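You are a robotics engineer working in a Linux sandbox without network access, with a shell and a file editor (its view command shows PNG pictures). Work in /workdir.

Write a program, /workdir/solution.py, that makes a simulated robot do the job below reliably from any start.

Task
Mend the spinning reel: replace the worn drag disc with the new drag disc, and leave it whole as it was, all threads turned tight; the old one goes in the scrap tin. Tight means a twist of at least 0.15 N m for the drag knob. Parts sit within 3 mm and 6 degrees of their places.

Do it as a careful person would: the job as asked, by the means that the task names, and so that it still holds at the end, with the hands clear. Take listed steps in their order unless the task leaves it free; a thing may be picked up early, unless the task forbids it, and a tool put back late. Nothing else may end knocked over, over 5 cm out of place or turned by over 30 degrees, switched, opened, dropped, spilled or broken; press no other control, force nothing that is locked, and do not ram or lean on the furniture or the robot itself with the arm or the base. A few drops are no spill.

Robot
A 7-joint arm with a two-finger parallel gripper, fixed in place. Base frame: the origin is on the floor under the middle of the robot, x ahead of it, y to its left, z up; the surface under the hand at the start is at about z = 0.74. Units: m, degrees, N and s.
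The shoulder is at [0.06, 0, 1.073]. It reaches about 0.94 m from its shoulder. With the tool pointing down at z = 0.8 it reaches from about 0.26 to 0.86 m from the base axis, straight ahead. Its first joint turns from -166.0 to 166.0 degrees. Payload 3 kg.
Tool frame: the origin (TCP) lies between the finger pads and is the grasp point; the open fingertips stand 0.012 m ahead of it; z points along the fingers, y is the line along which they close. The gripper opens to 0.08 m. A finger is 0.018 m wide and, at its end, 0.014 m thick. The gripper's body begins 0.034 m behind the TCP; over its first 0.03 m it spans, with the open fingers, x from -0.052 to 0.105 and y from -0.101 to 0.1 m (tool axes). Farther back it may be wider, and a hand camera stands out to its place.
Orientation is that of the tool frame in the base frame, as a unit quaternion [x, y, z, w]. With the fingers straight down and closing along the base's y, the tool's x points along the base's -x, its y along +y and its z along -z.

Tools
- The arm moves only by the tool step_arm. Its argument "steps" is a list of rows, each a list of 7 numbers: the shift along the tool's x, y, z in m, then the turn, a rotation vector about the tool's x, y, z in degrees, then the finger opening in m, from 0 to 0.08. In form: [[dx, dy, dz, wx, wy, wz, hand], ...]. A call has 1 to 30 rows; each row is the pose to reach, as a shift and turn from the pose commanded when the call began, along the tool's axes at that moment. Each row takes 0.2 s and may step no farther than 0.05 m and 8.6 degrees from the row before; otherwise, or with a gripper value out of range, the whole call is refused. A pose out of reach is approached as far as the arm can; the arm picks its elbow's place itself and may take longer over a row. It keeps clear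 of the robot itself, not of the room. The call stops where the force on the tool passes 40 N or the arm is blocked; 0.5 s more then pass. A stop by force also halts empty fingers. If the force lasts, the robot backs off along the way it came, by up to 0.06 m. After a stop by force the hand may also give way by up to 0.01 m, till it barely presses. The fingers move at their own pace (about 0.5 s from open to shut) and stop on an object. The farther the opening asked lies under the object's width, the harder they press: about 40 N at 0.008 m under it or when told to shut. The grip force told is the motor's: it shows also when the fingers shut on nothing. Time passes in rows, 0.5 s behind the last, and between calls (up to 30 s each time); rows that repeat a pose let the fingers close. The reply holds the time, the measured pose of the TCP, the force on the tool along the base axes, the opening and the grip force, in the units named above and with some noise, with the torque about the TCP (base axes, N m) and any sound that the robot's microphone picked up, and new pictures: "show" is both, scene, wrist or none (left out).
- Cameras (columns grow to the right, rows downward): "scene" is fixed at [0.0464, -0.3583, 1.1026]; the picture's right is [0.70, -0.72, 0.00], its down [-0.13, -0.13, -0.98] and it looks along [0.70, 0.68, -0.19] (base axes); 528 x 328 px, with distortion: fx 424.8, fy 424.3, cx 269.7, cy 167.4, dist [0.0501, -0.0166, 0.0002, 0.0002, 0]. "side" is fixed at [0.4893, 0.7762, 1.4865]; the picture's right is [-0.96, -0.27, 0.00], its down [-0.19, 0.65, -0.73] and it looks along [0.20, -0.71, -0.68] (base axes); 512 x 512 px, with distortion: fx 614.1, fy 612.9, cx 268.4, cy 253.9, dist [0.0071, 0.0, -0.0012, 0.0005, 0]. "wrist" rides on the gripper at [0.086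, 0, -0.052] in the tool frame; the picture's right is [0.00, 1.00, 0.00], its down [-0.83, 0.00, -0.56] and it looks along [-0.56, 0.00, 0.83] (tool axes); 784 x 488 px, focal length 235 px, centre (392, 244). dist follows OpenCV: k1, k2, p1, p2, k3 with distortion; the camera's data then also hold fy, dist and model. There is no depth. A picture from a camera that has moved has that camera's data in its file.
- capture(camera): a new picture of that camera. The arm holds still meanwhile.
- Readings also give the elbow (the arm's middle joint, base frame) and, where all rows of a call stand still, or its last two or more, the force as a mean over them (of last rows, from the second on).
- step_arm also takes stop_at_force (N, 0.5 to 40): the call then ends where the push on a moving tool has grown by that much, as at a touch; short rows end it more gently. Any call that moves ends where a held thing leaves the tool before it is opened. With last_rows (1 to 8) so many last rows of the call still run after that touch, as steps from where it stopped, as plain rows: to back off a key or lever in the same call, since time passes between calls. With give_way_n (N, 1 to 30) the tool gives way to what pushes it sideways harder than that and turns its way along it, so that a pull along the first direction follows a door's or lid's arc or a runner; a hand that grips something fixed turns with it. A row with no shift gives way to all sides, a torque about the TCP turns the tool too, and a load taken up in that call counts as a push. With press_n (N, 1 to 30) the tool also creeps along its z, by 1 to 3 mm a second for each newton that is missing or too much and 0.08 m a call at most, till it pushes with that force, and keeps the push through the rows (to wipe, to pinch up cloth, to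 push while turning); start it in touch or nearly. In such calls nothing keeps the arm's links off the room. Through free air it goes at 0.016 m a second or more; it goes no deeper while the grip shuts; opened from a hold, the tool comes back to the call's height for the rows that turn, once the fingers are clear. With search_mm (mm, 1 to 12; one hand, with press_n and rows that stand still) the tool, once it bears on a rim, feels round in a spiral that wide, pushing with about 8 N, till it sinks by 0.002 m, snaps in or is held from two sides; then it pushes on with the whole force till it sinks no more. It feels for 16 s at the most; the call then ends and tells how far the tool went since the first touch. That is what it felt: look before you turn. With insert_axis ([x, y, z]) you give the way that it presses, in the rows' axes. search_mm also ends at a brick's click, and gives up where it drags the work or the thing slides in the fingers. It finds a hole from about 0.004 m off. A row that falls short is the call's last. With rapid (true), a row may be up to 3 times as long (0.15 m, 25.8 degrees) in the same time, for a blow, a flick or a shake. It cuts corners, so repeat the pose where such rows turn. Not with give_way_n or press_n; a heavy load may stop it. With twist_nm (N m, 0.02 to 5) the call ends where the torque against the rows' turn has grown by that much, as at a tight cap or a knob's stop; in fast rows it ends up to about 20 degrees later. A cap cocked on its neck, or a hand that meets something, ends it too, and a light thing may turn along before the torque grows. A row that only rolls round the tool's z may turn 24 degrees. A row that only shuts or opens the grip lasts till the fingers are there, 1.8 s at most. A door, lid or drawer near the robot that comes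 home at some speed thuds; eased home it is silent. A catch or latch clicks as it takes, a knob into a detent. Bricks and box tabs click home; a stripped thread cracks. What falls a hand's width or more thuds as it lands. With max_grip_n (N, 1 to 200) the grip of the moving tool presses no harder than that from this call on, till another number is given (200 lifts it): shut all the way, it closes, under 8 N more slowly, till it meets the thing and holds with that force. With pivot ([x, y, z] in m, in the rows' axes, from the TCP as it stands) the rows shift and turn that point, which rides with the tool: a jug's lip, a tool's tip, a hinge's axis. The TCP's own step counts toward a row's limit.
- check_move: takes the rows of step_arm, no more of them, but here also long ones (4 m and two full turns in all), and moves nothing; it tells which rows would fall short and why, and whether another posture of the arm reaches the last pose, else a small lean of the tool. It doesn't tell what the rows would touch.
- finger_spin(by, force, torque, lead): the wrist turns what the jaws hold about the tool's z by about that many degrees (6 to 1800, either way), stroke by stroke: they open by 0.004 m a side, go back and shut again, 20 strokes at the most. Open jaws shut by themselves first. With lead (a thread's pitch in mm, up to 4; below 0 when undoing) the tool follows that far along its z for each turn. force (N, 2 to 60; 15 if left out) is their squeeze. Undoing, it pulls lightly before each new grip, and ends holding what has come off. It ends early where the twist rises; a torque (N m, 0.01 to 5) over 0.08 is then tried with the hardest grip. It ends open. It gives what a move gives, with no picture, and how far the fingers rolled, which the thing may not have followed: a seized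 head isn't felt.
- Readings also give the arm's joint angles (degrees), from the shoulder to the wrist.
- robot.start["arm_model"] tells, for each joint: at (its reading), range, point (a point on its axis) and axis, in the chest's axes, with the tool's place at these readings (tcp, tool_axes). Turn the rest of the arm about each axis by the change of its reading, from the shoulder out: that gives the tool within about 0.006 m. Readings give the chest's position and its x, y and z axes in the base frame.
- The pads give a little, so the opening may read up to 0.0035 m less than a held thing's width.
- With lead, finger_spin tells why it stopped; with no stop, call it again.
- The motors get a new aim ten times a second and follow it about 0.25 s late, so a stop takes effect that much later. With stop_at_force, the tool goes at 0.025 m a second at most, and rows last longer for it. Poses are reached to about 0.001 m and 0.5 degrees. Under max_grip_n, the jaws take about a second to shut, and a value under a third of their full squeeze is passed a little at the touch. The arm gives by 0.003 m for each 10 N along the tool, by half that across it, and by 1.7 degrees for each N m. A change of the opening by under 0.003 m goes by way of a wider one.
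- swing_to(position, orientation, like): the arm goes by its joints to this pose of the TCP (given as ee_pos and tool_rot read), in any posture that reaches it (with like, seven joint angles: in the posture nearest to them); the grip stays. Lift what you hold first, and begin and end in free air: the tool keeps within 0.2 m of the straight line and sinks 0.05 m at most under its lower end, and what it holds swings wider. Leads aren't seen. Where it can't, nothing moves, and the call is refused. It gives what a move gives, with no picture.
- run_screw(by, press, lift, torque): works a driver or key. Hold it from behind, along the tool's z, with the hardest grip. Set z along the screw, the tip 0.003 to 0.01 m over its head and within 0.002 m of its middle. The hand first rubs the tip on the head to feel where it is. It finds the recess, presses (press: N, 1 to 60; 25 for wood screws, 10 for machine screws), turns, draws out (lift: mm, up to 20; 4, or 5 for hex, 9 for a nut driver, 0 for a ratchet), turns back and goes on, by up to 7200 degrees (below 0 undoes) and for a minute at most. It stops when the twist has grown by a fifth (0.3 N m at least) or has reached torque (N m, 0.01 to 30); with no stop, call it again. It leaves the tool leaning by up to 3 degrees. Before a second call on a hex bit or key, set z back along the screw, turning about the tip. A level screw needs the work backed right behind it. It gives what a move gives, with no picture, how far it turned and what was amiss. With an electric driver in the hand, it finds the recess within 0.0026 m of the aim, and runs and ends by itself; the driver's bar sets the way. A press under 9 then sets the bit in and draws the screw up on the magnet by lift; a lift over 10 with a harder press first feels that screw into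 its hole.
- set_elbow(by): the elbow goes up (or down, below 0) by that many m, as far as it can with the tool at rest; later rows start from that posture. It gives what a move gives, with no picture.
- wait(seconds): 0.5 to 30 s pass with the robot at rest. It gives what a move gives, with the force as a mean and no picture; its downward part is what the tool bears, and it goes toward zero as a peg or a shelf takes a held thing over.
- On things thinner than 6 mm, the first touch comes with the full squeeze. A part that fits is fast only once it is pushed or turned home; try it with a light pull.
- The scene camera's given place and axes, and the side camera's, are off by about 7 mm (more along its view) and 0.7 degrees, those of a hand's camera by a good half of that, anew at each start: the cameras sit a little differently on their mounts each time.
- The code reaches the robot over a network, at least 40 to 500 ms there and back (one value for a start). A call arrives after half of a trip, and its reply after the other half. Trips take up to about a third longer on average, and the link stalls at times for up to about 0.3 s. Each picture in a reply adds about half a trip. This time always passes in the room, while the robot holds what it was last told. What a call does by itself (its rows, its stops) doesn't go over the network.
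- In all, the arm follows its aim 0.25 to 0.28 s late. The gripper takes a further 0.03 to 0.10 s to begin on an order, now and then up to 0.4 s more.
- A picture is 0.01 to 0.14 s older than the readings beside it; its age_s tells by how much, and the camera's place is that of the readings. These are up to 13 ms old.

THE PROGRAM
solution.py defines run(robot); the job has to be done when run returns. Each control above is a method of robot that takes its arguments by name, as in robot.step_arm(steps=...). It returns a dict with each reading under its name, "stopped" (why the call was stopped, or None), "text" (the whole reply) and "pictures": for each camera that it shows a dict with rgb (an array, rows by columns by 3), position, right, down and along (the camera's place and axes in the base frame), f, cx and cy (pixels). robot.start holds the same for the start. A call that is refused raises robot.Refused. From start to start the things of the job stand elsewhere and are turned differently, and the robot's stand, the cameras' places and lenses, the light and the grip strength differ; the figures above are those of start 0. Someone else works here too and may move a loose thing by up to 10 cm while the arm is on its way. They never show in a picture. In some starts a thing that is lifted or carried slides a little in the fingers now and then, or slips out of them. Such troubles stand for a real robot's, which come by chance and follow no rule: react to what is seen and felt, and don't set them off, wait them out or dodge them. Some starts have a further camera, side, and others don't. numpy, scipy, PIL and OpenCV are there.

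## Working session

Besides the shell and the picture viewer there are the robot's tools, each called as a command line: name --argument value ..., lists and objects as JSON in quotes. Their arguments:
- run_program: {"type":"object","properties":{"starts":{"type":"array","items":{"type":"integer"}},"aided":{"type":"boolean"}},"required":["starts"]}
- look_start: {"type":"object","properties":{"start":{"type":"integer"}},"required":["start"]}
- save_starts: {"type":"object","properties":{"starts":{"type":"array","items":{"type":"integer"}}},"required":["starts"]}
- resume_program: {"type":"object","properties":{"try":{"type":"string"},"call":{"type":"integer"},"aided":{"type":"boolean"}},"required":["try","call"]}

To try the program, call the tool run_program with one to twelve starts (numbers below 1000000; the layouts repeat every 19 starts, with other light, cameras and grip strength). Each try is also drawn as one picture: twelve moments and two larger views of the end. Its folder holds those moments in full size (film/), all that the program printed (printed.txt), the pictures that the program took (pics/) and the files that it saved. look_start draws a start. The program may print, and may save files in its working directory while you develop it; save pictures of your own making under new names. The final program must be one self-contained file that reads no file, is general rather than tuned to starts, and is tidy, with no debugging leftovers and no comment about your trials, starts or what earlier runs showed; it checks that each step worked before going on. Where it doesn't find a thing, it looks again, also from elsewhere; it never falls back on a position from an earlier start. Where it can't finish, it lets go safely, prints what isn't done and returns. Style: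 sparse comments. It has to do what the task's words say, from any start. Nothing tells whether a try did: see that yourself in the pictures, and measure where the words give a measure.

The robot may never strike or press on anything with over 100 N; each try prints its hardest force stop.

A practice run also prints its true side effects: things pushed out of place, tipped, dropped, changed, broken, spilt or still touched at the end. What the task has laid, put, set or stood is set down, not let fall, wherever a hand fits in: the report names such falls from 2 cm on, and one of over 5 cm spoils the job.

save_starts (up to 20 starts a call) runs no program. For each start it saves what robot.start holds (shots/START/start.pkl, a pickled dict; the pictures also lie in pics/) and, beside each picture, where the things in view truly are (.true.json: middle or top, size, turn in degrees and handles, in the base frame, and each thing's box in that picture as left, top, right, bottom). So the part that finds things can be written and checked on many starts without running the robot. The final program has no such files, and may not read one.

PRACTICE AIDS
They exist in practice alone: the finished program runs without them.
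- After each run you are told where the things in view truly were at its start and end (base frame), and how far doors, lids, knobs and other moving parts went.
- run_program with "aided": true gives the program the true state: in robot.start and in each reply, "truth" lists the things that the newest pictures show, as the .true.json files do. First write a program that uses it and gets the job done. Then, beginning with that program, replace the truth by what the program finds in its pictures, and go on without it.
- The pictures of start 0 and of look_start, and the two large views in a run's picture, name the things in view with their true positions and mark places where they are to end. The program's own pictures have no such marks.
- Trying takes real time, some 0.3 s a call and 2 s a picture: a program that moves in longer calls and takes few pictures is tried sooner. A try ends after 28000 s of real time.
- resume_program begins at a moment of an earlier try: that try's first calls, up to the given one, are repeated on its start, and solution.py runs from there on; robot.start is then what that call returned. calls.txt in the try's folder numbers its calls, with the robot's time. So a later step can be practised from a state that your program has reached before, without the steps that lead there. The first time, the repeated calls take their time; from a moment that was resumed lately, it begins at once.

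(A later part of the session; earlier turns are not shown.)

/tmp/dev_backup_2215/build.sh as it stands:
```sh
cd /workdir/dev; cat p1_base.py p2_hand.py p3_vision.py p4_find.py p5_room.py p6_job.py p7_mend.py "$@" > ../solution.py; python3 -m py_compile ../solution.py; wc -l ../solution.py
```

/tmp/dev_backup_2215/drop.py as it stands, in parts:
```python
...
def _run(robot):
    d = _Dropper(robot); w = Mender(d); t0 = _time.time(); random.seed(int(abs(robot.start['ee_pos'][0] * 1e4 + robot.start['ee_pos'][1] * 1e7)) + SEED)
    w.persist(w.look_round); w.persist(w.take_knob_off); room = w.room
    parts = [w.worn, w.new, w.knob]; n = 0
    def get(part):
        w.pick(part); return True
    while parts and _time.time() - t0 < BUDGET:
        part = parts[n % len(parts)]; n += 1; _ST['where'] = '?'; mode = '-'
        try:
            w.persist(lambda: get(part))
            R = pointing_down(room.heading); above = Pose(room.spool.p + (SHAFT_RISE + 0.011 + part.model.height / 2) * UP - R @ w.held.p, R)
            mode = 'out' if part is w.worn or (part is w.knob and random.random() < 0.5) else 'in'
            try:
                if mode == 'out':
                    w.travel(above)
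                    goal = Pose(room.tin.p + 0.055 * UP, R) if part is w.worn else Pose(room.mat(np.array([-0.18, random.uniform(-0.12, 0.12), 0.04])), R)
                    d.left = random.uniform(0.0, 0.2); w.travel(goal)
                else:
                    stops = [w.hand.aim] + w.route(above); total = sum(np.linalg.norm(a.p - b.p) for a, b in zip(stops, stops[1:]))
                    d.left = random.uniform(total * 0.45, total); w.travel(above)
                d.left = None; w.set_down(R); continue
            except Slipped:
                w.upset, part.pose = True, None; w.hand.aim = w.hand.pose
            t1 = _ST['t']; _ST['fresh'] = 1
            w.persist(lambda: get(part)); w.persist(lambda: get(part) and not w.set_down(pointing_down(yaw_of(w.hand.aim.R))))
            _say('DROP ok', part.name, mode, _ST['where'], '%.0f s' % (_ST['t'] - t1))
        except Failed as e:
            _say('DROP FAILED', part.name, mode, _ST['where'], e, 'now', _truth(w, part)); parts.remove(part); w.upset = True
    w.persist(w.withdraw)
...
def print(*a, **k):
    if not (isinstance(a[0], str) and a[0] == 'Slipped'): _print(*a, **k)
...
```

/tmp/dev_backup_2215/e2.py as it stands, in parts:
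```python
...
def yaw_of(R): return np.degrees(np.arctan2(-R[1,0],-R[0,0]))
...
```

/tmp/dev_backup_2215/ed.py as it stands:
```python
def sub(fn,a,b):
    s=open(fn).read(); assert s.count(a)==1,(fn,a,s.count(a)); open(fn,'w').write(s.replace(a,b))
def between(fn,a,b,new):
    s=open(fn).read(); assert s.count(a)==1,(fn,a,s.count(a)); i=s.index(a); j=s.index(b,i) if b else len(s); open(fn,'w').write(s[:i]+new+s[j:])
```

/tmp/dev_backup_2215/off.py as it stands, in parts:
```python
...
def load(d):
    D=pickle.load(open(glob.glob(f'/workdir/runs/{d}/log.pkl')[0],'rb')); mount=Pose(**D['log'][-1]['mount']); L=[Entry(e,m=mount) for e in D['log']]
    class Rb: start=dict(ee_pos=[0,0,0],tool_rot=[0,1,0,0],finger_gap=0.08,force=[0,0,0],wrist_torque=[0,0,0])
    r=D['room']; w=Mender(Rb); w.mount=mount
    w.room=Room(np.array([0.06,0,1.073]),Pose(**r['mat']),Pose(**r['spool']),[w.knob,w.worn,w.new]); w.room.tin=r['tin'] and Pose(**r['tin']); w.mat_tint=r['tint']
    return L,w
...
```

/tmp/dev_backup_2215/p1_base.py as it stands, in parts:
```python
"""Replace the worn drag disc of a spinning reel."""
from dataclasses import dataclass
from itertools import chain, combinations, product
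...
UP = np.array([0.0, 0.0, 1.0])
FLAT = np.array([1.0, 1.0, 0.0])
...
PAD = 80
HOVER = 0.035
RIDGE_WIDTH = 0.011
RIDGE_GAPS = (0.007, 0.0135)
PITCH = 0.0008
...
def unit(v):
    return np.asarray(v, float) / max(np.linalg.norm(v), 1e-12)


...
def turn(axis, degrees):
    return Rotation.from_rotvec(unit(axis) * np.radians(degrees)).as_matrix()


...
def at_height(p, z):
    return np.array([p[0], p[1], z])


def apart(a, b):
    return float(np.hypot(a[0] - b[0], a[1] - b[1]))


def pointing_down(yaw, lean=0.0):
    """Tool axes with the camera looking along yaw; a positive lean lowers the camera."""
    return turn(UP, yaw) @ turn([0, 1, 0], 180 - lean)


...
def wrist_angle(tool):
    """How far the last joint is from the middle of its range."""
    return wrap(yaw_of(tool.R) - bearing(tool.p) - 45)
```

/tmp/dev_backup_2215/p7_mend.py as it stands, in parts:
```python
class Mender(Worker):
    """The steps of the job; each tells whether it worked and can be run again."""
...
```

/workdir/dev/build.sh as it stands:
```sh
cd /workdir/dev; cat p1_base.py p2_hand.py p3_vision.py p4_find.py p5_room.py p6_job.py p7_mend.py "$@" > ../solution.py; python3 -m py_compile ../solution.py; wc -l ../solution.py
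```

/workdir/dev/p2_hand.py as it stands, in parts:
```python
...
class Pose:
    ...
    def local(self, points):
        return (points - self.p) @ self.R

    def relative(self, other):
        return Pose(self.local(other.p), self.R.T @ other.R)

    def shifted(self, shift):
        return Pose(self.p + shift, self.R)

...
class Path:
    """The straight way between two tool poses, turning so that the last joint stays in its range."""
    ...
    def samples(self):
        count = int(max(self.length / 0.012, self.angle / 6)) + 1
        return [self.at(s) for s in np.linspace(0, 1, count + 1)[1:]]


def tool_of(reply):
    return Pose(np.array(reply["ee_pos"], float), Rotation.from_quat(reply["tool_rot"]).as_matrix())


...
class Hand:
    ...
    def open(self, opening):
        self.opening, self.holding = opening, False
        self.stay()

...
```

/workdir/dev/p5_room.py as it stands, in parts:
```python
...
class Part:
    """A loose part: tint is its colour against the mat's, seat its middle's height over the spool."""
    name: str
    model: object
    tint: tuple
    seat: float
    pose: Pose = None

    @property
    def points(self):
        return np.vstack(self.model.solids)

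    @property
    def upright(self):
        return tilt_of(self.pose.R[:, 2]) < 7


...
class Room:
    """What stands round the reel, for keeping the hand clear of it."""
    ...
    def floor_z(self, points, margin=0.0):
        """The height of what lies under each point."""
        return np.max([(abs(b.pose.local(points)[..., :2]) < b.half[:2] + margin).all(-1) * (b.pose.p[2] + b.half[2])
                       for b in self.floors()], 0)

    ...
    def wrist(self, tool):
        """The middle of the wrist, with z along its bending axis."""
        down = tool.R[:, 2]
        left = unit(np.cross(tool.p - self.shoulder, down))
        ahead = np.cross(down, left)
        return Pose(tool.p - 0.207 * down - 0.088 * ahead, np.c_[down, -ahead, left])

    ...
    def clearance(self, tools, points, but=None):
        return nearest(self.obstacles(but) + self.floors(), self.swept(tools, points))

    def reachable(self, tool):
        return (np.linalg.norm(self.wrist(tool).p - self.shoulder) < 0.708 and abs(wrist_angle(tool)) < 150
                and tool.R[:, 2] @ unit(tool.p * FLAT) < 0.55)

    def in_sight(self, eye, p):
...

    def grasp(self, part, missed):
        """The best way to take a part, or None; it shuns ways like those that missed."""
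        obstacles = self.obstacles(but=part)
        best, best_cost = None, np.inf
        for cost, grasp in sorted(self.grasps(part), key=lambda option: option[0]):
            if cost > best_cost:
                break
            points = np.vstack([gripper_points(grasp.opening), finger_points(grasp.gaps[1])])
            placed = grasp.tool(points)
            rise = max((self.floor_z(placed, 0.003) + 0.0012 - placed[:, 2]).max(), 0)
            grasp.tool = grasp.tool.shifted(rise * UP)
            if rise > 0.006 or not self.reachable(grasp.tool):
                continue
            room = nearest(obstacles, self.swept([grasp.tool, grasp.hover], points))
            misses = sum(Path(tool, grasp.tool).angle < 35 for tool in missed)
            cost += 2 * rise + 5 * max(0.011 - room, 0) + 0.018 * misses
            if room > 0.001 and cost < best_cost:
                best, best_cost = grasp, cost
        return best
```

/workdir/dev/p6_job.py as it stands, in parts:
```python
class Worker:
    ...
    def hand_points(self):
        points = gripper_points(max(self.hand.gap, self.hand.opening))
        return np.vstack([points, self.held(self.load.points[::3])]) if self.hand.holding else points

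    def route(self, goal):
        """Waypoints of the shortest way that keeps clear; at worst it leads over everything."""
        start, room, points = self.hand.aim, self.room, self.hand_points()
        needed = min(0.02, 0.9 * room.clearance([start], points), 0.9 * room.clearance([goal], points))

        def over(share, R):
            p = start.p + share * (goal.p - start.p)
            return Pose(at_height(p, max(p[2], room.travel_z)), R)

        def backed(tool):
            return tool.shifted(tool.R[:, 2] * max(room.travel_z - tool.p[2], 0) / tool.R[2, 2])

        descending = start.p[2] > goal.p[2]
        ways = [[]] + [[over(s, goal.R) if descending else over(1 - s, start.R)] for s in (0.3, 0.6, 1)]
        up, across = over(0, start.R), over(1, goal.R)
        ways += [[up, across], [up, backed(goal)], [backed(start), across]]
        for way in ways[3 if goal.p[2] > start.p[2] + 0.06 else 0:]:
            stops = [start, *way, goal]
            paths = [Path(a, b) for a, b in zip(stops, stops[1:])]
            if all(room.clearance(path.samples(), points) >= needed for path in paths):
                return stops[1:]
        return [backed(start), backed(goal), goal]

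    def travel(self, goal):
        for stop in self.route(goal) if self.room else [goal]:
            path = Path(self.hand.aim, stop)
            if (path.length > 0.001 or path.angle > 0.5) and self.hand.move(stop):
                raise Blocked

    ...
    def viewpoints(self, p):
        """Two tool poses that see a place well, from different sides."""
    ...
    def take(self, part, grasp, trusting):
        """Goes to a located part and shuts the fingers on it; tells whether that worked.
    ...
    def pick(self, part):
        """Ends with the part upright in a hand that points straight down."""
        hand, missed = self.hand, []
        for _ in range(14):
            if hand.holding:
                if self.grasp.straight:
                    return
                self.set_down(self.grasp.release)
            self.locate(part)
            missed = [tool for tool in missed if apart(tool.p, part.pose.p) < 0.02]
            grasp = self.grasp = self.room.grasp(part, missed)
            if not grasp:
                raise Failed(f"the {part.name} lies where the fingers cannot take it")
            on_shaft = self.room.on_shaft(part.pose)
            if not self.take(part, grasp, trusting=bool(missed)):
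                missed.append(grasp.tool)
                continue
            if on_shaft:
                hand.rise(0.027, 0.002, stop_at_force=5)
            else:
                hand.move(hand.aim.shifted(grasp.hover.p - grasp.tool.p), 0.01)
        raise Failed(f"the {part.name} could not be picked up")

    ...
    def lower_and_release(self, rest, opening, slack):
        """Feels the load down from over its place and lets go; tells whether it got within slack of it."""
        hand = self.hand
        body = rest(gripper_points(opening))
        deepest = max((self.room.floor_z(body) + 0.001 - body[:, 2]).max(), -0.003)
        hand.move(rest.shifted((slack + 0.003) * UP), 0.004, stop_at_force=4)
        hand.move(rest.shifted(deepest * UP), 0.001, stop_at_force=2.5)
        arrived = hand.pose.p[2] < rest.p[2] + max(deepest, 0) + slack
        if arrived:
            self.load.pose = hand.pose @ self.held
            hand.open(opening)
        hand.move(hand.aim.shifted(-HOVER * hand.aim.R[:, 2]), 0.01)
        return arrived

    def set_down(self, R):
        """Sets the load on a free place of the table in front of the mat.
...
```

```bash
cd /workdir; grep -v stroke runs/030_start104/steps.txt | cut -c1-180 | sed -n 1,60p; ls runs/029_start104/pics | tr '\n' ' ' | head -c 3000
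```

```text
   27 survey [755.  149.9 889.9] h 0.1  #4
   27 see_mounted True drag [ 0.1  0.  23. ] tilt 0 | true tilt 0 [ 0.1 -0.  -0.1] yaw -90 [0.76] #4
   36 locate_spool True [754.7 150.2 889.9] [0.755, 0.15, 0.869] [0.98] #5
   46 recognise new  [  30.8  137.7 -134. ] tilt 0 | true tilt 0 [ 0.3 -0.1 -0.1] [0.82, 0.81, 0.82, 0.58, 0.81] #7
   59 see_mounted True drag [ 0.  -0.7 23.5] tilt 0 | true tilt 0 [-0.  -0.5  0.4] yaw -0 [0.83] #8
  254 knob_is_fast False length 2038  #20
  269       stop: row 19: the force on the tool changed b z 0.7626 [ 0.2 -0.1  0.3] 0.01
  273 lower_and_release True drag [-164.2   -1.6 -139.6] tilt 0 | true tilt 0 [-164.5   -1.2 -166.7]  #20
  273 take_knob_off == True  #20
  289 recognise worn [0.  0.5 6. ] tilt 0 | true tilt 0 [-0.3  0.2 -0.1] [0.76, 0.74, 0.73, 0.74, 0.76] #22
  299 still_there True worn [0.3 0.3 6. ] tilt 0 | true tilt 0 [-0.1 -0.1 -0.1] [0.79] #23
  305 still_there True worn [0.5 0.2 5.9] tilt 0 | true tilt 0 [ 0.1 -0.1 -0.2] [0.69] #24
  308 still_there True worn [0.3 0.2 5.8] tilt 0 | true tilt 0 [-0.  -0.2 -0.3] [0.66] #25
  311 take True yaw 2 lean 0 gap 0.0271 held [0.  0.  7.2] [0.66] #25
  322 tin_is_there True [ -24.9 -163.2 -140. ]  #26
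  322 measure_held True [-0.2 -0.   7.1] worn [ -21.3 -163.5  -93.7] tilt 0 | true tilt 0 [ 0.6  0.1 -0.8] [0.71, 0.16, 0.16, 0.1] #26
  329       stop: row 13: the force on the tool changed b z 0.7666 [-0.2  0.1  0.6] 0.01
  333 lower_and_release True worn [ -25.  -163.5 -130.4] tilt 0 | true tilt 0 [ -3.1   0.1 -37.5]  #26
  334 still_there True worn [ -25.1 -163.6 -130.4] tilt 0 | true tilt 0 [-0.2 -0.  -0.4] [0.67] #27
  336 tin_is_there True [ -24.9 -160.7 -140. ]  #28
  336 scrap_worn_disc == True  #28
  351 recognise new  [  30.7  137.4 -134. ] tilt 0 | true tilt 0 [ 0.   0.1 -0.1] [0.86, 0.87, 0.63, 0.85, 0.88] #30
  369 still_there True new  [  30.6  137.1 -134. ] tilt 0 | true tilt 0 [-0.1 -0.2 -0.1] [0.81] #31
  375 still_there True new  [  30.9  137.3 -133.8] tilt 0 | true tilt 0 [0.3 0.  0.1] [0.74] #32
  378 take True yaw -151 lean 0 gap 0.0261 held [0.5 0.  7.6] [0.74] #32
  393 locate_spool True [754.9 150.9 889.9] [0.755, 0.151, 0.869] [0.98] #33
  393 measure_held True [ 0.6 -0.1  7.4] new  [-0.1  0.3 38. ] tilt 0 | true tilt 0 [-0.2  0.2 -0.1] [0.85, 0.28, 0.42, 0.31] #33
  399       stop: row 11: the force on the tool changed b z 0.9184 [-1.1 -2.5 -1. ] 0.01
  405       stop: row 5: it sank and bears again, or is h z 0.9034 [-0.4 -1.6  3.8] -0.02
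  411 locate_spool True [754.8 150.9 889.9] [0.755, 0.151, 0.869] [1.0] #34
  420 see_mounted True new  [-0.7 -0.1  6.2] tilt 0 | true tilt 0 [ 0.1 -0.2  0.1] yaw 88 [0.84] #36
  420 fit_new_disc == True [0.84] #36
  430 recognise drag [-164.5   -2.1 -139. ] tilt 0 | true tilt 0 [ 0.3  0.4 -0.1] [1.0, 0.81, 0.99, 0.74, 1.0] #38
  442 still_there True drag [-164.4   -2.3 -139.1] tilt 0 | true tilt 0 [ 0.4  0.3 -0.2] [1.0] #39
  448 still_there True drag [-164.2   -2.2 -139. ] tilt 0 | true tilt 0 [ 0.6  0.3 -0.1] [0.99] #40
  451 still_there True drag [-164.1   -2.4 -139. ] tilt 0 | true tilt 0 [ 0.7  0.1 -0.1] [1.0] #41
  453 take True yaw 147 lean 0 gap 0.0113 held [ 0.9  0.  10.8] [1.0] #41
  463 locate_spool True [754.9 150.9 889.9] [0.755, 0.151, 0.869] [0.97] #42
  463 measure_held True [ 0.8 -0.  10.8] drag [ 0.1 -0.9 43.6] tilt 2 | true tilt 0 [-0.   0.  -0.5] [0.92, 0.18, 0.16, 0.15] #42
  470       stop: row 15: the force on the tool changed b z 0.9283 [-2.  -1.5  0.6] 0.01
  480 knob_is_fast True length 2038  #42
  482 start_knob == True  #42
  649       stop: row 19: the torque grew by the amount a z 0.9240 [0.5 0.4 0.5] -0.15
  656       stop: row 2: the torque grew by the amount as z 0.9242 [-0.8  0.1  0. ] -0.19
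  673 see_mounted True drag [-0.4  0.2 22.8] tilt 0 | true tilt 0 [-0.5 -0.1 -0.2] yaw 1 [0.9] #60
  673 tighten_knob == True [0.9] #60
000_scene.json 000_scene.png 000_side.json 000_side.png 000_wrist.json 000_wrist.png 004_wrist.json 004_wrist.png 007_wrist.json 007_wrist.png 011_wrist.json 011_wrist.png 015_wrist.json 015_wrist.png 019_wrist.json 019_wrist.png 023_wrist.json 023_wrist.png 027_wrist.json 027_wrist.png 032_wrist.json 032_wrist.png 037_wrist.json 037_wrist.png 052_wrist.json 052_wrist.png 063_wrist.json 063_wrist.png 080_wrist.json 080_wrist.png 092_wrist.json 092_wrist.png 105_wrist.json 105_wrist.png 117_wrist.json 117_wrist.png 136_wrist.json 136_wrist.png 148_wrist.json 148_wrist.png 167_wrist.json 167_wrist.png 177_wrist.json 177_wrist.png 189_wrist.json 189_wrist.png 199_wrist.json 199_wrist.png 223_wrist.json 223_wrist.png 226_wrist.json 226_wrist.png 230_wrist.json 230_wrist.png 233_wrist.json 233_wrist.png 240_wrist.json 240_wrist.png 246_wrist.json 246_wrist.png 248_wrist.json 248_wrist.png 254_wrist.json 254_wrist.png 257_wrist.json 257_wrist.png 262_wrist.json 262_wrist.png 267_wrist.json 267_wrist.png 270_wrist.json 270_wrist.png 275_wrist.json 275_wrist.png 278_wrist.json 278_wrist.png 281_wrist.json 281_wrist.png 290_wrist.json 290_wrist.png 293_wrist.json 293_wrist.png 301_wrist.json 301_wrist.png 304_wrist.json 304_wrist.png 313_wrist.json 313_wrist.png 316_wrist.json 316_wrist.png 324_wrist.json 324_wrist.png 327_wrist.json 327_wrist.png 335_wrist.json 335_wrist.png 338_wrist.json 338_wrist.png 345_wrist.json 345_wrist.png 348_wrist.json 348_wrist.png 353_wrist.json 353_wrist.png 356_wrist.json 356_wrist.png 359_wrist.json 359_wrist.png 372_wrist.json 372_wrist.png 375_wrist.json 375_wrist.png 378_wrist.json 378_wrist.png 381_wrist.json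 381_wrist.png 389_wrist.json 389_wrist.png 397_wrist.json 397_wrist.png 400_wrist.json 400_wrist.png 403_wrist.json 403_wrist.png 407_wrist.json 407_wrist.png 410_wrist.json 410_wrist.png 413_wrist.json 413_wrist.png 416_wrist.json 416_wrist.png 419_wrist.json 419_wrist.png 427_wrist.json 427_wrist.png 439_wrist.json 439_wrist.png 449_wrist.json 449_wrist.png 456_wrist.json 456_wrist.png 463_wrist.json 463_wrist.png 474_wrist.json 474_wrist.png 482_wrist.json 482_wrist.png 491_wrist.json 491_wrist.png 507_wrist.json 507_wrist.png 514_wrist.json 514_wrist.png 523_wrist.json 523_wrist.png 530_wrist.json 530_wrist.png 541_wrist.json 541_wrist.png 547_wrist.json 547_wrist.png 554_wrist.json 554_wrist.png 569_wrist.json 569_wrist.png 577_wrist.json 577_wrist.png 580_wrist.json 580_wrist.png 583_wrist.json 583_wrist.png 
```

```bash
cd /workdir; cat > solution.py <<'E'
def run(robot):
    s = robot.start
    print({k: v for k, v in s.items() if k not in ('pictures', 'truth', 'arm_model', 'text')})
    print(s['text'][:1200])
E
```

```text
(no output)
```

resume_program --try "029_start104" --call 242 --aided true

```text
start 104: the simulator could not run this start; take another
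```

resume_program --try "029_start104" --call 242

```text
start 104: the program ran to its end; ended at 404 s after 0 calls; force stops 0; side effects: none; picture: runs/032_start104/film.png
truly, at the start (base frame, m): reel spool middle [0.755, 0.15, 0.869], turned -90.0 degrees; new drag disc middle [0.785, 0.288, 0.756], turned 99.0 degrees; drag knob middle [0.755, 0.15, 0.913], turned -90.0 degrees; worn drag disc middle [0.755, 0.15, 0.896], turned -90.0 degrees; scrap tin top [0.73, -0.01, 0.754], turned -90.0 degrees
truly, at the end (base frame, m): reel spool middle [0.755, 0.15, 0.869], turned -91.0 degrees; new drag disc middle [0.85, 0.265, 0.756], turned 89.0 degrees; drag knob middle [0.591, 0.15, 0.751], turned -32.0 degrees; worn drag disc middle [0.73, -0.012, 0.76], turned -53.0 degrees; scrap tin top [0.73, -0.01, 0.754], turned -90.0 degrees; spinning reel middle [0.778, 0.159, 0.83], turned -91.0 degrees; reel board middle [0.77, 0.15, 0.748], turned -90.0 degrees; spinning reel leaflet middle [1.015, 0.145, 0.873], turned -90.0 degrees; scrap tin middle [0.73, -0.01, 0.759], turned -90.0 degrees
{'stopped': None, 'time': 403.9, 'ee_pos': [0.7862, 0.2587, 0.8648], 'tool_rot': [-0.158, 0.984, -0.013, -0.083], 'force': [-0.4, 0.2, 0.0], 'wrist_torque': [-0.02, 0.01, 0.03], 'finger_gap': 0.0441, 'grip_force': 0.0, 'joint angles': [12.6, 75.0, 24.5, 28.4, -23.1, 88.6, 5.8], 'elbow': [0.3686, 0.1031, 1.0829], 'out of reach, approached as far as the arm can': 'row 9 (row 9: the arm is stretched; short by 0.003 m and 4.0 degrees)', "joints allow a turn about the tool's z of": [120.0, -210.0], 'chest position': [-0.0001, 0.0002, 1.0731], 'chest axes': [[1.0, 0.0001, 0.0], [-0.0001, 1.0, 0.0], [0.0, 0.0, 1.0]]}
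time: 403.9
ee_pos: [0.7862, 0.2587, 0.8648]
tool_rot: [-0.158, 0.984, -0.013, -0.083]
force: [-0.4, 0.2, 0.0]
wrist_torque: [-0.02, 0.01, 0.03]
finger_gap: 0.0441
grip_force: 0.0
joint angles: [12.6, 75.0, 24.5, 28.4, -23.1, 88.6, 5.8]
elbow: [0.3686, 0.1031, 1.0829]
out of reach, approached as far as the arm can: row 9 (row 9: the arm is stretched; short by 0.003 m and 4.0 degrees)
joints allow a turn about the tool's z of: [120.0, -210.0]
chest position: [-0.0001, 0.0002, 1.0731]
chest axes: [[1.0, 0.0001, 0.0], [-0.0001, 1.0, 0.0], [0.0, 0.0, 1.0]]
```

```bash
cd /workdir/dev; bash build.sh; cat off.py; cat > r1.py <<'E'
import sys; sys.path.insert(0,'/workdir')
from solution import *
import pickle
np.set_printoptions(precision=3,suppress=True)
d=pickle.load(open('/workdir/runs/030_start104/log.pkl','rb'))
r=d['room']
class R: start=dict(ee_pos=[0.4,0,1.1],tool_rot=[0,1,0,0],finger_gap=0.044,force=[0,0,0])
w=Mender(R)
w.room=room=Room(np.array([0.06,0,1.073]),Pose(**r['mat']),Pose(**r['spool']),[w.knob,w.worn,w.new]); room.tin=Pose(**r['tin'])
w.mount=Pose(**d['log'][-1]['mount'])
w.new.pose=Pose(np.array([0.85,0.265,0.756]),np.eye(3))
def show(n,t): print(n,t.p,'yaw %.0f lean %.0f'%(yaw_of(t.R),-np.degrees(np.arcsin(t.R[2,0]))),'wd %.3f'%np.linalg.norm(room.wrist(t).p-room.shoulder),'wa %.0f'%wrist_angle(t))
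show('stuck',tool_of(dict(ee_pos=[0.7862, 0.2587, 0.8648],tool_rot=[-0.158, 0.984, -0.013, -0.083])))
w.hand.opening=0.044
vp=w.viewpoints(w.new.pose.p)
for t in vp: show('view',t)
g=room.grasp(w.new,[]); show('grasp',g.tool); show('hover',g.hover)
w.hand.aim=vp[1]
prev=vp[1]
for s in w.route(g.hover):
    show('stop',s)
    for t in Path(prev,s).samples(): show('   ',t)
    prev=s
E
python3 r1.py
```

```text
1442 ../solution.py
import pickle,glob,sys,time
import numpy as np, cv2
import os
for f in ('p1_base.py','p2_hand.py','p3_vision.py','p4_find.py','p5_room.py','p6_job.py','p7_mend.py'):
    if os.path.exists('/workdir/dev/'+f): exec(open('/workdir/dev/'+f).read())
np.set_printoptions(precision=2,suppress=True,linewidth=200)
class Entry(dict):
    def __missing__(e,k):
        if k=='T': return {x['name']:x for x in e['truth'] or []}
        pic=dict(e['pic']); pic['rgb']=cv2.imdecode(pic['rgb'],1); return View(pic,e['m'],Pose(e['p'],e['R']),e['gap'])
def load(d):
    D=pickle.load(open(glob.glob(f'/workdir/runs/{d}/log.pkl')[0],'rb')); mount=Pose(**D['log'][-1]['mount']); L=[Entry(e,m=mount) for e in D['log']]
    class Rb: start=dict(ee_pos=[0,0,0],tool_rot=[0,1,0,0],finger_gap=0.08,force=[0,0,0],wrist_torque=[0,0,0])
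    r=D['room']; w=Mender(Rb); w.mount=mount
    w.room=Room(np.array([0.06,0,1.073]),Pose(**r['mat']),Pose(**r['spool']),[w.knob,w.worn,w.new]); w.room.tin=r['tin'] and Pose(**r['tin']); w.mat_tint=r['tint']
    return L,w
def overlay(view,items,crop=None,sc=4,g=0.7):
    im=(255*(view.rgb[...,::-1]/255)**g).astype(np.uint8)
    x0,y0,w,h=crop or (0,0,*view.size)
    im=cv2.copyMakeBorder(im,400,400,400,400,cv2.BORDER_CONSTANT)[y0+400:y0+h+400,x0+400:x0+w+400]
    im=cv2.resize(im,None,fx=sc,fy=sc,interpolation=cv2.INTER_CUBIC)
    for model,pose in items:
        e=model.edges(view,pose)
        for u in view.project(pose(e.points)): cv2.circle(im,tuple(np.round(((u-[x0,y0]+.5)*sc-.5)*16).astype(int)),12,(255,0,255),-1,cv2.LINE_AA,4)
    for poly in view.fingers(): cv2.polylines(im,[np.round((poly-[x0,y0]+.5)*sc-.5).astype(np.int32)],True,(0,255,255),1)
    return im
def sheet(T,nc,fn='/tmp/a.png'):
    while len(T)%nc: T.append(T[0]*0)
    cv2.imwrite(fn,np.vstack([np.hstack(T[i:i+nc]) for i in range(0,len(T),nc)]))
def around(v,p,w):
    u=v.project(p); return (int(u[0]-w/2),int(u[1]-w/2),w,w)
def case(fn):
    D=pickle.load(open(fn,'rb')); L=D['log']; mount=Pose(**L[-1]['mount'])
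    views=[View(e['pic'],mount,Pose(e['p'],e['R']),e['gap']) for e in L]
    class Rb: start=dict(ee_pos=[0,0,0],tool_rot=[0,1,0,0],finger_gap=0.08,force=[0,0,0],wrist_torque=[0,0,0])
    w=Mender(Rb); w.mount=mount; r=D['room']
    w.room=Room(np.array([0.06,0,1.073]),Pose(**r['mat']),Pose(**r['spool']),[w.knob,w.worn,w.new]); w.room.tin=r['tin'] and Pose(**r['tin']); w.mat_tint=r['tint']
    part={'drag':w.knob,'worn':w.worn,'new':w.new}[D['name']]
    t={x['name']:x for x in L[-1]['truth'] or []}.get({'drag':'drag knob','worn':'worn drag disc','new':'new drag disc'}[D['name']])
    return D,views,w,part,t
stuck [0.786 0.259 0.865] yaw 18 lean -10 wd 0.719 wa -45
view [0.773 0.261 0.886] yaw -60 lean 0 wd 0.672 wa -124
view [0.766 0.254 0.886] yaw -30 lean 0 wd 0.662 wa -93
grasp [0.85  0.265 0.766] yaw -210 lean -36 wd 0.695 wa 88
hover [0.832 0.275 0.794] yaw -210 lean -36 wd 0.677 wa 87
stop [0.832 0.275 0.958] yaw -210 lean -36 wd 0.664 wa 87
    [0.768 0.255 0.888] yaw -24 lean -1 wd 0.668 wa -87
    [0.77  0.255 0.891] yaw -18 lean -2 wd 0.674 wa -82
    [0.772 0.256 0.893] yaw -12 lean -3 wd 0.680 wa -76
    [0.774 0.257 0.895] yaw -7 lean -5 wd 0.687 wa -70
    [0.777 0.258 0.898] yaw -1 lean -6 wd 0.695 wa -64
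    [0.779 0.258 0.9  ] yaw 5 lean -7 wd 0.702 wa -58
    [0.781 0.259 0.902] yaw 11 lean -8 wd 0.709 wa -53
    [0.783 0.26  0.905] yaw 17 lean -9 wd 0.716 wa -47
    [0.785 0.26  0.907] yaw 22 lean -10 wd 0.723 wa -41
    [0.787 0.261 0.909] yaw 28 lean -12 wd 0.730 wa -35
    [0.789 0.262 0.912] yaw 34 lean -13 wd 0.736 wa -29
    [0.792 0.262 0.914] yaw 40 lean -14 wd 0.741 wa -24
    [0.794 0.263 0.916] yaw 46 lean -15 wd 0.745 wa -18
    [0.796 0.264 0.918] yaw 51 lean -16 wd 0.749 wa -12
    [0.798 0.264 0.921] yaw 57 lean -17 wd 0.752 wa -6
    [0.8   0.265 0.923] yaw 63 lean -19 wd 0.753 wa -0
    [0.802 0.266 0.925] yaw 69 lean -20 wd 0.753 wa 5
    [0.804 0.266 0.928] yaw 75 lean -21 wd 0.753 wa 11
    [0.806 0.267 0.93 ] yaw 80 lean -22 wd 0.751 wa 17
    [0.809 0.268 0.932] yaw 86 lean -23 wd 0.747 wa 23
    [0.811 0.268 0.935] yaw -268 lean -24 wd 0.743 wa 29
    [0.813 0.269 0.937] yaw -262 lean -26 wd 0.738 wa 34
    [0.815 0.27  0.939] yaw -256 lean -27 wd 0.732 wa 40
    [0.817 0.271 0.942] yaw -251 lean -28 wd 0.725 wa 46
    [0.819 0.271 0.944] yaw -245 lean -29 wd 0.717 wa 52
    [0.821 0.272 0.946] yaw -239 lean -30 wd 0.708 wa 58
    [0.824 0.273 0.949] yaw -233 lean -31 wd 0.700 wa 63
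    [0.826 0.273 0.951] yaw -227 lean -33 wd 0.691 wa 69
    [0.828 0.274 0.953] yaw -222 lean -34 wd 0.682 wa 75
    [0.83  0.275 0.956] yaw -216 lean -35 wd 0.673 wa 81
    [0.832 0.275 0.958] yaw -210 lean -36 wd 0.664 wa 87
stop [0.832 0.275 0.794] yaw -210 lean -36 wd 0.677 wa 87
    [0.832 0.275 0.946] yaw -210 lean -36 wd 0.664 wa 87
    [0.832 0.275 0.935] yaw -210 lean -36 wd 0.664 wa 87
    [0.832 0.275 0.923] yaw -210 lean -36 wd 0.664 wa 87
    [0.832 0.275 0.911] yaw -210 lean -36 wd 0.664 wa 87
    [0.832 0.275 0.9  ] yaw -210 lean -36 wd 0.664 wa 87
    [0.832 0.275 0.888] yaw -210 lean -36 wd 0.665 wa 87
    [0.832 0.275 0.876] yaw -210 lean -36 wd 0.666 wa 87
    [0.832 0.275 0.864] yaw -210 lean -36 wd 0.667 wa 87
    [0.832 0.275 0.853] yaw -210 lean -36 wd 0.668 wa 87
    [0.832 0.275 0.841] yaw -210 lean -36 wd 0.669 wa 87
    [0.832 0.275 0.829] yaw -210 lean -36 wd 0.671 wa 87
    [0.832 0.275 0.818] yaw -210 lean -36 wd 0.673 wa 87
    [0.832 0.275 0.806] yaw -210 lean -36 wd 0.675 wa 87
    [0.832 0.275 0.794] yaw -210 lean -36 wd 0.677 wa 87
```

```bash
cd /workdir/dev; python3 - <<'E'
from ed import *
sub('p1_base.py','HOVER = 0.035\n','HOVER = 0.035\nREACH = 0.708\n')
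sub('p5_room.py','''    def reachable(self, tool):
        return (np.linalg.norm(self.wrist(tool).p - self.shoulder) < 0.708 and abs(wrist_angle(tool)) < 150
                and tool.R[:, 2] @ unit(tool.p * FLAT) < 0.55)
''','''    def stretch(self, tool):
        return np.linalg.norm(self.wrist(tool).p - self.shoulder)

    def reachable(self, tool):
        return self.stretch(tool) < REACH and abs(wrist_angle(tool)) < 150 and tool.R[:, 2] @ unit(tool.p * FLAT) < 0.55

    def within_reach(self, stops):
        """The same way, with turns that would stretch the arm made nearer to the robot."""
        way = stops[:1]
        for a, b in zip(stops, stops[1:]):
            most = max(map(self.stretch, Path(a, b).samples()))
            if most > max(REACH, self.stretch(a), self.stretch(b)) + 0.002:
                inward = (REACH - 0.005 - most) * unit(b.p * FLAT)
                way += [a.shifted(inward), b.shifted(inward)]
            way.append(b)
        return way
''')
sub('p6_job.py','''            stops = [start, *way, goal]
''','''            stops = room.within_reach([start, *way, goal])
''')
sub('p6_job.py','''        return [backed(start), backed(goal), goal]
''','''        return room.within_reach([start, backed(start), backed(goal), goal])[1:]
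''')
sub('p5_room.py','''from dataclasses''','''from dataclasses''') if False else None
sub('p5_room.py','''    """A loose part: tint is its colour against the mat's, seat its middle's height over the spool."""
''','''    """A loose part: tint is its colour against the mat's, seat its middle's height over the spool.

    missed holds the tool poses that failed to take it where it lies.
    """
''')
sub('p5_room.py','''    pose: Pose = None

    @property
    def points''','''    pose: Pose = None
    missed: list = field(default_factory=list)

    @property
    def points''')
sub('p1_base.py','from dataclasses import dataclass','from dataclasses import dataclass, field')
sub('p5_room.py','def grasp(self, part, missed):','def grasp(self, part):')
sub('p5_room.py','for tool in missed)','for tool in part.missed)')
sub('p6_job.py','''        hand, missed = self.hand, []
''','''        hand = self.hand
''')
sub('p6_job.py','''            missed = [tool for tool in missed if apart(tool.p, part.pose.p) < 0.02]
            grasp = self.grasp = self.room.grasp(part, missed)
''','''            part.missed = [tool for tool in part.missed if apart(tool.p, part.pose.p) < 0.02]
            grasp = self.grasp = self.room.grasp(part)
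''')
sub('p6_job.py','''            if not self.take(part, grasp, trusting=bool(missed)):
                missed.append(grasp.tool)
                continue
''','''            part.missed.append(grasp.tool)
            if not self.take(part, grasp, trusting=len(part.missed) > 1):
                continue
            part.missed.clear()
''')
sub('p7_mend.py','''            except Slipped:
                self.upset, self.load.pose = True, None
            except Blocked:
                self.upset = True
''','''            except Slipped:
                print(f"The {self.load.name} slipped from the fingers; looking for it.")
                self.upset, self.load.pose = True, None
            except Blocked:
                print("The hand did not get where it was meant to; trying again.")
                self.upset = True
''')
E
bash build.sh; ls ../shots | tr '\n' ' '; ls ../shots/1; python3 -c "
import json;print(json.dumps(json.load(open('/workdir/shots/1/'+[f for f in __import__('os').listdir('/workdir/shots/1') if 'true' in f][0])))[:1500])"; ls ../shots/1/pics; cat drop.py; nproc; free -g
```

```text
1463 ../solution.py
0 1 10 11 12 13 14 15 16 17 18 2 3 4 5 6 7 8 9 pics
start.pkl
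000_scene.json
000_scene.png
000_scene.true.json
000_side.json
000_side.png
000_side.true.json
000_wrist.json
000_wrist.png
000_wrist.true.json

# ---- drop practice ----
import random
class _Dropper:
    def __init__(s, robot): s.r = robot; s.left = None
    def __getattr__(s, k): return getattr(s.r, k)
    def step_arm(s, steps, **o):
        if s.left is not None:
            steps = [list(r) for r in steps]; prev = np.zeros(3)
            for i, r in enumerate(steps):
                s.left -= np.linalg.norm(np.array(r[:3]) - prev); prev = np.array(r[:3])
                if s.left <= 0:
                    s.left = None; g = _ST['w'].hand.gap + 0.007
                    steps = steps[:i + 3]
                    while len(steps) < i + 3: steps.append(list(steps[-1]))
                    for r in steps[i:]: r[6] = g
                    s.r.step_arm(steps=steps[:30], **o)
                    return s.r.step_arm(steps=[[0] * 7] * 4)
        return s.r.step_arm(steps=steps, **o)
def _truth(w, part):
    t = _ST.get('truth', {}).get(_NAMES[part.name])
    return 'unseen' if not t else '%s tilt %d' % (w.room.spool.local(np.array(t['centre'])) * 1000, t['tilt'])
_loc = Worker.locate
def _locate(self, part):
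    try: _loc(self, part)
    finally:
        if _ST.pop('fresh', 0): _ST['where'] = _truth(self, part)
Worker.locate = _locate
def _run(robot):
    d = _Dropper(robot); w = Mender(d); t0 = _time.time(); random.seed(int(abs(robot.start['ee_pos'][0] * 1e4 + robot.start['ee_pos'][1] * 1e7)) + SEED)
    w.persist(w.look_round); w.persist(w.take_knob_off); room = w.room
    parts = [w.worn, w.new, w.knob]; n = 0
    def get(part):
        w.pick(part); return True
    while parts and _time.time() - t0 < BUDGET:
        part = parts[n % len(parts)]; n += 1; _ST['where'] = '?'; mode = '-'
        try:
            w.persist(lambda: get(part))
            R = pointing_down(room.heading); above = Pose(room.spool.p + (SHAFT_RISE + 0.011 + part.model.height / 2) * UP - R @ w.held.p, R)
            mode = 'out' if part is w.worn or (part is w.knob and random.random() < 0.5) else 'in'
            try:
                if mode == 'out':
                    w.travel(above)
                    goal = Pose(room.tin.p + 0.055 * UP, R) if part is w.worn else Pose(room.mat(np.array([-0.18, random.uniform(-0.12, 0.12), 0.04])), R)
                    d.left = random.uniform(0.0, 0.2); w.travel(goal)
                else:
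                    stops = [w.hand.aim] + w.route(above); total = sum(np.linalg.norm(a.p - b.p) for a, b in zip(stops, stops[1:]))
                    d.left = random.uniform(total * 0.45, total); w.travel(above)
                d.left = None; w.set_down(R); continue
            except Slipped:
                w.upset, part.pose = True, None; w.hand.aim = w.hand.pose
            t1 = _ST['t']; _ST['fresh'] = 1
            w.persist(lambda: get(part)); w.persist(lambda: get(part) and not w.set_down(pointing_down(yaw_of(w.hand.aim.R))))
            _say('DROP ok', part.name, mode, _ST['where'], '%.0f s' % (_ST['t'] - t1))
        except Failed as e:
            _say('DROP FAILED', part.name, mode, _ST['where'], e, 'now', _truth(w, part)); parts.remove(part); w.upset = True
    w.persist(w.withdraw)
_print = print
def print(*a, **k):
    if not (isinstance(a[0], str) and a[0] == 'Slipped'): _print(*a, **k)
SEED, BUDGET = 2, 1500
2
               total        used        free      shared  buff/cache   available
Mem:               3           0           3           0           0           3
Swap:              0           0           0Traceback (most recent call last):
  File "<string>", line 2, in <module>
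    import json;print(json.dumps(json.load(open('/workdir/shots/1/'+[f for f in __import__('os').listdir('/workdir/shots/1') if 'true' in f][0])))[:1500])
                                                                    ~~~~~~~~~~~~~~~~~~~~~~~~~~~~~~~~~~~~~~~~~~~~~~~~~~~~~~~~~~~~~~~~~~~~~~~~^^^
IndexError: list index out of range
```

```bash
cd /workdir/dev; python3 - <<'E'
import json,glob
for s in range(19):
    T={}
    for f in glob.glob(f'/workdir/shots/{s}/pics/*true.json'):
        j=json.load(open(f)); j=j if isinstance(j,list) else j.get('things',j)
        for x in j: T[x['name']]=x
    if s==0: print(T)
    print(s,[(k[:9],v.get('centre'),v.get('turn') or v.get('yaw') ) for k,v in T.items() if k in('reel spool','new drag disc')])
E
```

```text
{'reel spool': {'name': 'reel spool', 'centre': [0.705, 0.15, 0.869], 'size': [0.047, 0.045, 0.041], 'yaw': -90.0, 'tilt': 0, 'foot_top_z': [0.849, 0.89], 'box': [303, 191, 326, 215]}, 'new drag disc': {'name': 'new drag disc', 'centre': [0.655, 0.391, 0.746], 'size': [0.028, 0.027, 0.012], 'yaw': -12.0, 'tilt': 0, 'foot_top_z': [0.74, 0.752], 'box': [216, 234, 227, 242]}, 'drag knob': {'name': 'drag knob', 'centre': [0.705, 0.15, 0.913], 'size': [0.034, 0.032, 0.022], 'yaw': -90.0, 'tilt': 0, 'foot_top_z': [0.902, 0.924], 'box': [306, 175, 323, 189]}, 'worn drag disc': {'name': 'worn drag disc', 'centre': [0.705, 0.15, 0.896], 'size': [0.028, 0.027, 0.012], 'yaw': -90.0, 'tilt': 0, 'foot_top_z': [0.89, 0.902], 'box': [308, 188, 322, 194]}, 'scrap tin': {'name': 'scrap tin', 'top': [0.68, -0.01, 0.754], 'size': [0.079, 0.079], 'yaw': -90.0}}
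0 [('reel spoo', [0.705, 0.15, 0.869], -90.0), ('new drag ', [0.655, 0.391, 0.746], -12.0)]
1 [('reel spoo', [0.705, 0.2, 0.869], -90.0), ('new drag ', [0.617, 0.314, 0.756], 70.0)]
2 [('reel spoo', [0.605, 0.463, 0.869], -45.0), ('new drag ', [0.438, 0.545, 0.756], 15.0)]
3 [('reel spoo', [0.705, 0.15, 0.869], -90.0), ('new drag ', [0.723, 0.336, 0.756], 151.0)]
4 [('reel spoo', [0.392, 0.605, 0.869], -45.0), ('new drag ', [0.308, 0.569, 0.756], -100.0)]
5 [('reel spoo', [0.705, 0.1, 0.869], -90.0), ('new drag ', [0.651, 0.259, 0.756], -80.0)]
6 [('reel spoo', [0.705, 0.05, 0.869], -90.0), ('new drag ', [0.678, 0.224, 0.756], -144.0)]
7 [('reel spoo', [0.675, 0.322, 0.869], -45.0), ('new drag ', [0.519, 0.331, 0.752], 8.0)]
8 [('reel spoo', [0.534, 0.534, 0.869], -45.0), ('new drag ', [0.368, 0.606, 0.756], 140.0)]
9 [('reel spoo', [0.755, 0.15, 0.869], -90.0), ('new drag ', [0.785, 0.288, 0.756], 99.0)]
10 [('reel spoo', [0.534, 0.463, 0.869], -45.0), ('new drag ', [0.481, 0.618, 0.756], 127.0)]
11 [('reel spoo', [0.805, 0.05, 0.869], -90.0), ('new drag ', [0.719, 0.048, 0.756], 27.0)]
12 [('reel spoo', [0.705, 0.2, 0.869], -90.0), ('new drag ', [0.757, 0.409, 0.756], 155.0)]
13 [('reel spoo', [0.755, 0.05, 0.869], -90.0), ('new drag ', [0.594, 0.056, 0.746], -66.0)]
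14 [('reel spoo', [0.463, 0.534, 0.869], -45.0), ('new drag ', [0.354, 0.526, 0.756], 34.0)]
15 [('reel spoo', [0.705, 0.2, 0.869], -90.0), ('new drag ', [0.763, 0.401, 0.756], -108.0)]
16 [('reel spoo', [0.755, 0.2, 0.869], -90.0), ('new drag ', [0.678, 0.178, 0.756], -90.0)]
17 [('reel spoo', [0.755, 0.05, 0.869], -90.0), ('new drag ', [0.673, 0.133, 0.756], 120.0)]
18 [('reel spoo', [0.705, 0.05, 0.869], -90.0), ('new drag ', [0.662, 0.22, 0.756], 71.0)]
```

```bash
cd /workdir/dev; cat > r2.py <<'E'
import sys; sys.path.insert(0,'/workdir')
from solution import *
import pickle,json,glob,random
np.set_printoptions(precision=3,suppress=True)
mount=Pose(**pickle.load(open('/workdir/runs/030_start104/log.pkl','rb'))['log'][-1]['mount'])
def layout(s):
    T={}
    for f in glob.glob(f'/workdir/shots/{s}/pics/*true.json'):
        j=json.load(open(f)); j=j if isinstance(j,list) else j.get('things',j)
        for x in j: T[x['name']]=x
    R=turn(UP,T['reel spool']['yaw']+90); sp=Pose(at_height(T['reel spool']['centre'],0.89),R)
    class Rb: start=dict(ee_pos=[0.4,0,1.1],tool_rot=[0,1,0,0],finger_gap=0.044,force=[0,0,0])
    w=Mender(Rb); w.mount=mount
    w.room=room=Room(np.array([0.06,0,1.073]),Pose(sp(np.array([0.015,0,-0.14])),R),sp,[w.knob,w.worn,w.new]); room.tin=Pose(sp(np.array([-0.025,-0.16,-0.14])),R)
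    w.knob.pose=Pose(sp(np.array([-0.165,0,-0.139])),R); w.worn.pose=Pose(room.tin.p+0.01*UP,R)
    return w,np.array(T['new drag disc']['centre'])
def trial(w,p):
    room,hand=w.room,w.hand; rec=[]
    def move(goal,*a,**k):
        S=Path(hand.aim,goal).samples(); rec.append((max(map(room.stretch,S)),room.clearance(S,w.hand_points(),but=w.new))); hand.aim=hand.pose=goal
    hand.move=move; hand.holding=False; hand.opening=hand.gap=0.036; hand.aim=hand.pose=Pose(room.tin.p+0.05*UP,pointing_down(room.heading))
    w.new.pose=None; vp=w.viewpoints(p)
    if not vp: return 'NOVIEW'
    for t in vp: w.travel(t)
    w.new.pose=Pose(p,np.eye(3)); g=room.grasp(w.new)
    if not g: return 'NOGRASP'
    hand.opening=hand.gap=g.opening; w.travel(g.hover); w.load=w.new; w.held=g.tool.relative(w.new.pose); w.new.pose=None; hand.holding=True; hand.opening=0; hand.gap=0.027
    if g.straight:
        R=pointing_down(room.heading); w.travel(Pose(room.spool.p+0.038*UP-R@w.held.p,R))
    else:
        w.lower_and_release=lambda *a: True
        w.set_down(g.release)
    s,c=max(r[0] for r in rec),min(r[1] for r in rec)
    return ('ok' if s<0.712 and c>0.003 else 'BAD %.3f %.3f'%(s,c))+(' s' if g.straight else ' r')
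if __name__=='__main__':
  import collections
  for s in map(int,sys.argv[1:]):
    w,p0=layout(s); room=w.room; random.seed(s); C=collections.Counter()
    while sum(C.values())<14:
        a,d=random.uniform(0,6.283),random.uniform(0.04,0.1); p=p0+d*np.array([np.cos(a),np.sin(a),0]); z=room.floor_z(p,0.014)
        if z>0.751 or apart(p,w.knob.pose.p)<0.035: continue
        p[2]=room.floor_z(p)+0.006
        if room.mat.local(p)[0]>0.10: continue
        r=trial(w,p); C[r[:4]]+=1
        if not r.startswith('ok'): print('  ',s,r,room.spool.local(p),'r %.3f'%np.hypot(*p[:2]),flush=True)
    print(s,dict(C),flush=True)
E
export OMP_NUM_THREADS=1 OPENBLAS_NUM_THREADS=1; (timeout 560 python3 r2.py 0 1 2 3 4 5 6 7 8 9 > /tmp/a.txt 2>&1 &) ; timeout 560 python3 r2.py 10 11 12 13 14 15 16 17 18 > /tmp/b.txt 2>&1; sleep 15; cat /tmp/a.txt /tmp/b.txt
```

```text
0 {'ok s': 14}
1 {'ok s': 9, 'ok r': 5}
2 {'ok r': 2, 'ok s': 12}
3 {'ok s': 9, 'ok r': 5}
4 {'ok s': 10, 'ok r': 4}
5 {'ok s': 13, 'ok r': 1}
6 {'ok r': 4, 'ok s': 10}
7 {'ok s': 10, 'ok r': 4}
8 {'ok r': 3, 'ok s': 11}
10 {'ok s': 10, 'ok r': 4}
11 {'ok s': 5, 'ok r': 9}
   12 BAD 0.712 0.019 r [ 0.114  0.213 -0.134] r 0.918
   12 NOGRASP [ 0.093  0.262 -0.144] r 0.922
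   12 NOVIEW [ 0.101  0.289 -0.144] r 0.943
   12 NOGRASP [ 0.102  0.251 -0.144] r 0.924
   12 NOGRASP [ 0.091  0.253 -0.144] r 0.916
12 {'ok r': 4, 'ok s': 5, 'BAD ': 1, 'NOGR': 3, 'NOVI': 1}
13 {'ok s': 11, 'ok r': 3}
   14 BAD 0.605 -0.002 r [-0.029  0.069 -0.134] r 0.686
   14 BAD 0.625 0.003 r [-0.023  0.071 -0.134] r 0.693
14 {'ok s': 9, 'BAD ': 2, 'ok r': 3}
15 {'ok r': 8, 'ok s': 6}
16 {'ok s': 7, 'ok r': 7}
17 {'ok s': 9, 'ok r': 5}
18 {'ok s': 9, 'ok r': 5}
```

```bash
cd /workdir; cat /tmp/a.txt | tail -4; grep -h -B4 -A3 "Blocked" runs/02[5-7]_*/steps.txt | cut -c1-170 | head -90; python3 - <<'E'
import pickle
d=pickle.load(open('/workdir/shots/1/start.pkl','rb')); print(d['arm_model'])
E
```

```text
6 {'ok r': 4, 'ok s': 10}
7 {'ok s': 10, 'ok r': 4}
8 {'ok r': 3, 'ok s': 11}
9 {'ok s': 5, 'ok r': 9}
{'at': [-15.94, -20.07, -1.76, 125.35, -0.62, 74.74, -17.43], 'range': [[-164.0, 164.0], [-99.0, 99.0], [-164.0, 164.0], [6.0, 174.0], [-164.0, 164.0], [-33.0, 179.0], [-209.0, 119.0]], 'point': [[0.06, 0.0, 0.0], [0.06, 0.0, 0.0], [-0.0443, 0.0298, 0.2968], [0.0295, 0.0061, 0.3251], [0.4034, -0.1122, 0.3034], [0.4034, -0.1122, 0.3034], [0.4873, -0.1386, 0.1964]], 'axis': [[0.0, 0.0, 1.0], [0.2746, 0.9616, 0.0], [-0.3299, 0.0942, 0.9393], [0.3022, 0.9532, 0.0105], [0.9203, -0.2889, -0.2638], [0.2995, 0.9541, 0.0001], [-0.0004, 0.0003, -1.0]], 'slides': [False, False, False, False, False, False, False], 'tcp': [0.4873, -0.1385, 0.0964], 'tool_axes': [[-1.0, 0.0, 0.0004], [0.0, 1.0, 0.0003], [-0.0004, 0.0003, -1.0]]}
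```

```bash
cd /workdir; python3 - <<'E'
import pickle,glob,numpy as np,os
for f in sorted(glob.glob('runs/*/log.pkl')):
    if os.path.getsize(f)>60e6: continue
    try: d=pickle.load(open(f,'rb'))
    except Exception as e: continue
    L=d['log'] if isinstance(d,dict) else d
    first=None
    for e in L:
        t={x['name']:x for x in e.get('truth') or []}.get('new drag disc')
        if not t: continue
        c=np.array(t['centre'])
        if first is None: first=c
        elif np.linalg.norm(c-first)>0.008:
            if c[2]<0.76 and e['t']<420: print(f.split('/')[1],e['t'],first,c,'d %.3f r %.3f->%.3f'%(np.linalg.norm(c-first),np.hypot(*first[:2]),np.hypot(*c[:2])),t['tilt'])
            break
E
```

```text
Traceback (most recent call last):
  File "<stdin>", line 14, in <module>
KeyError: 't'
```

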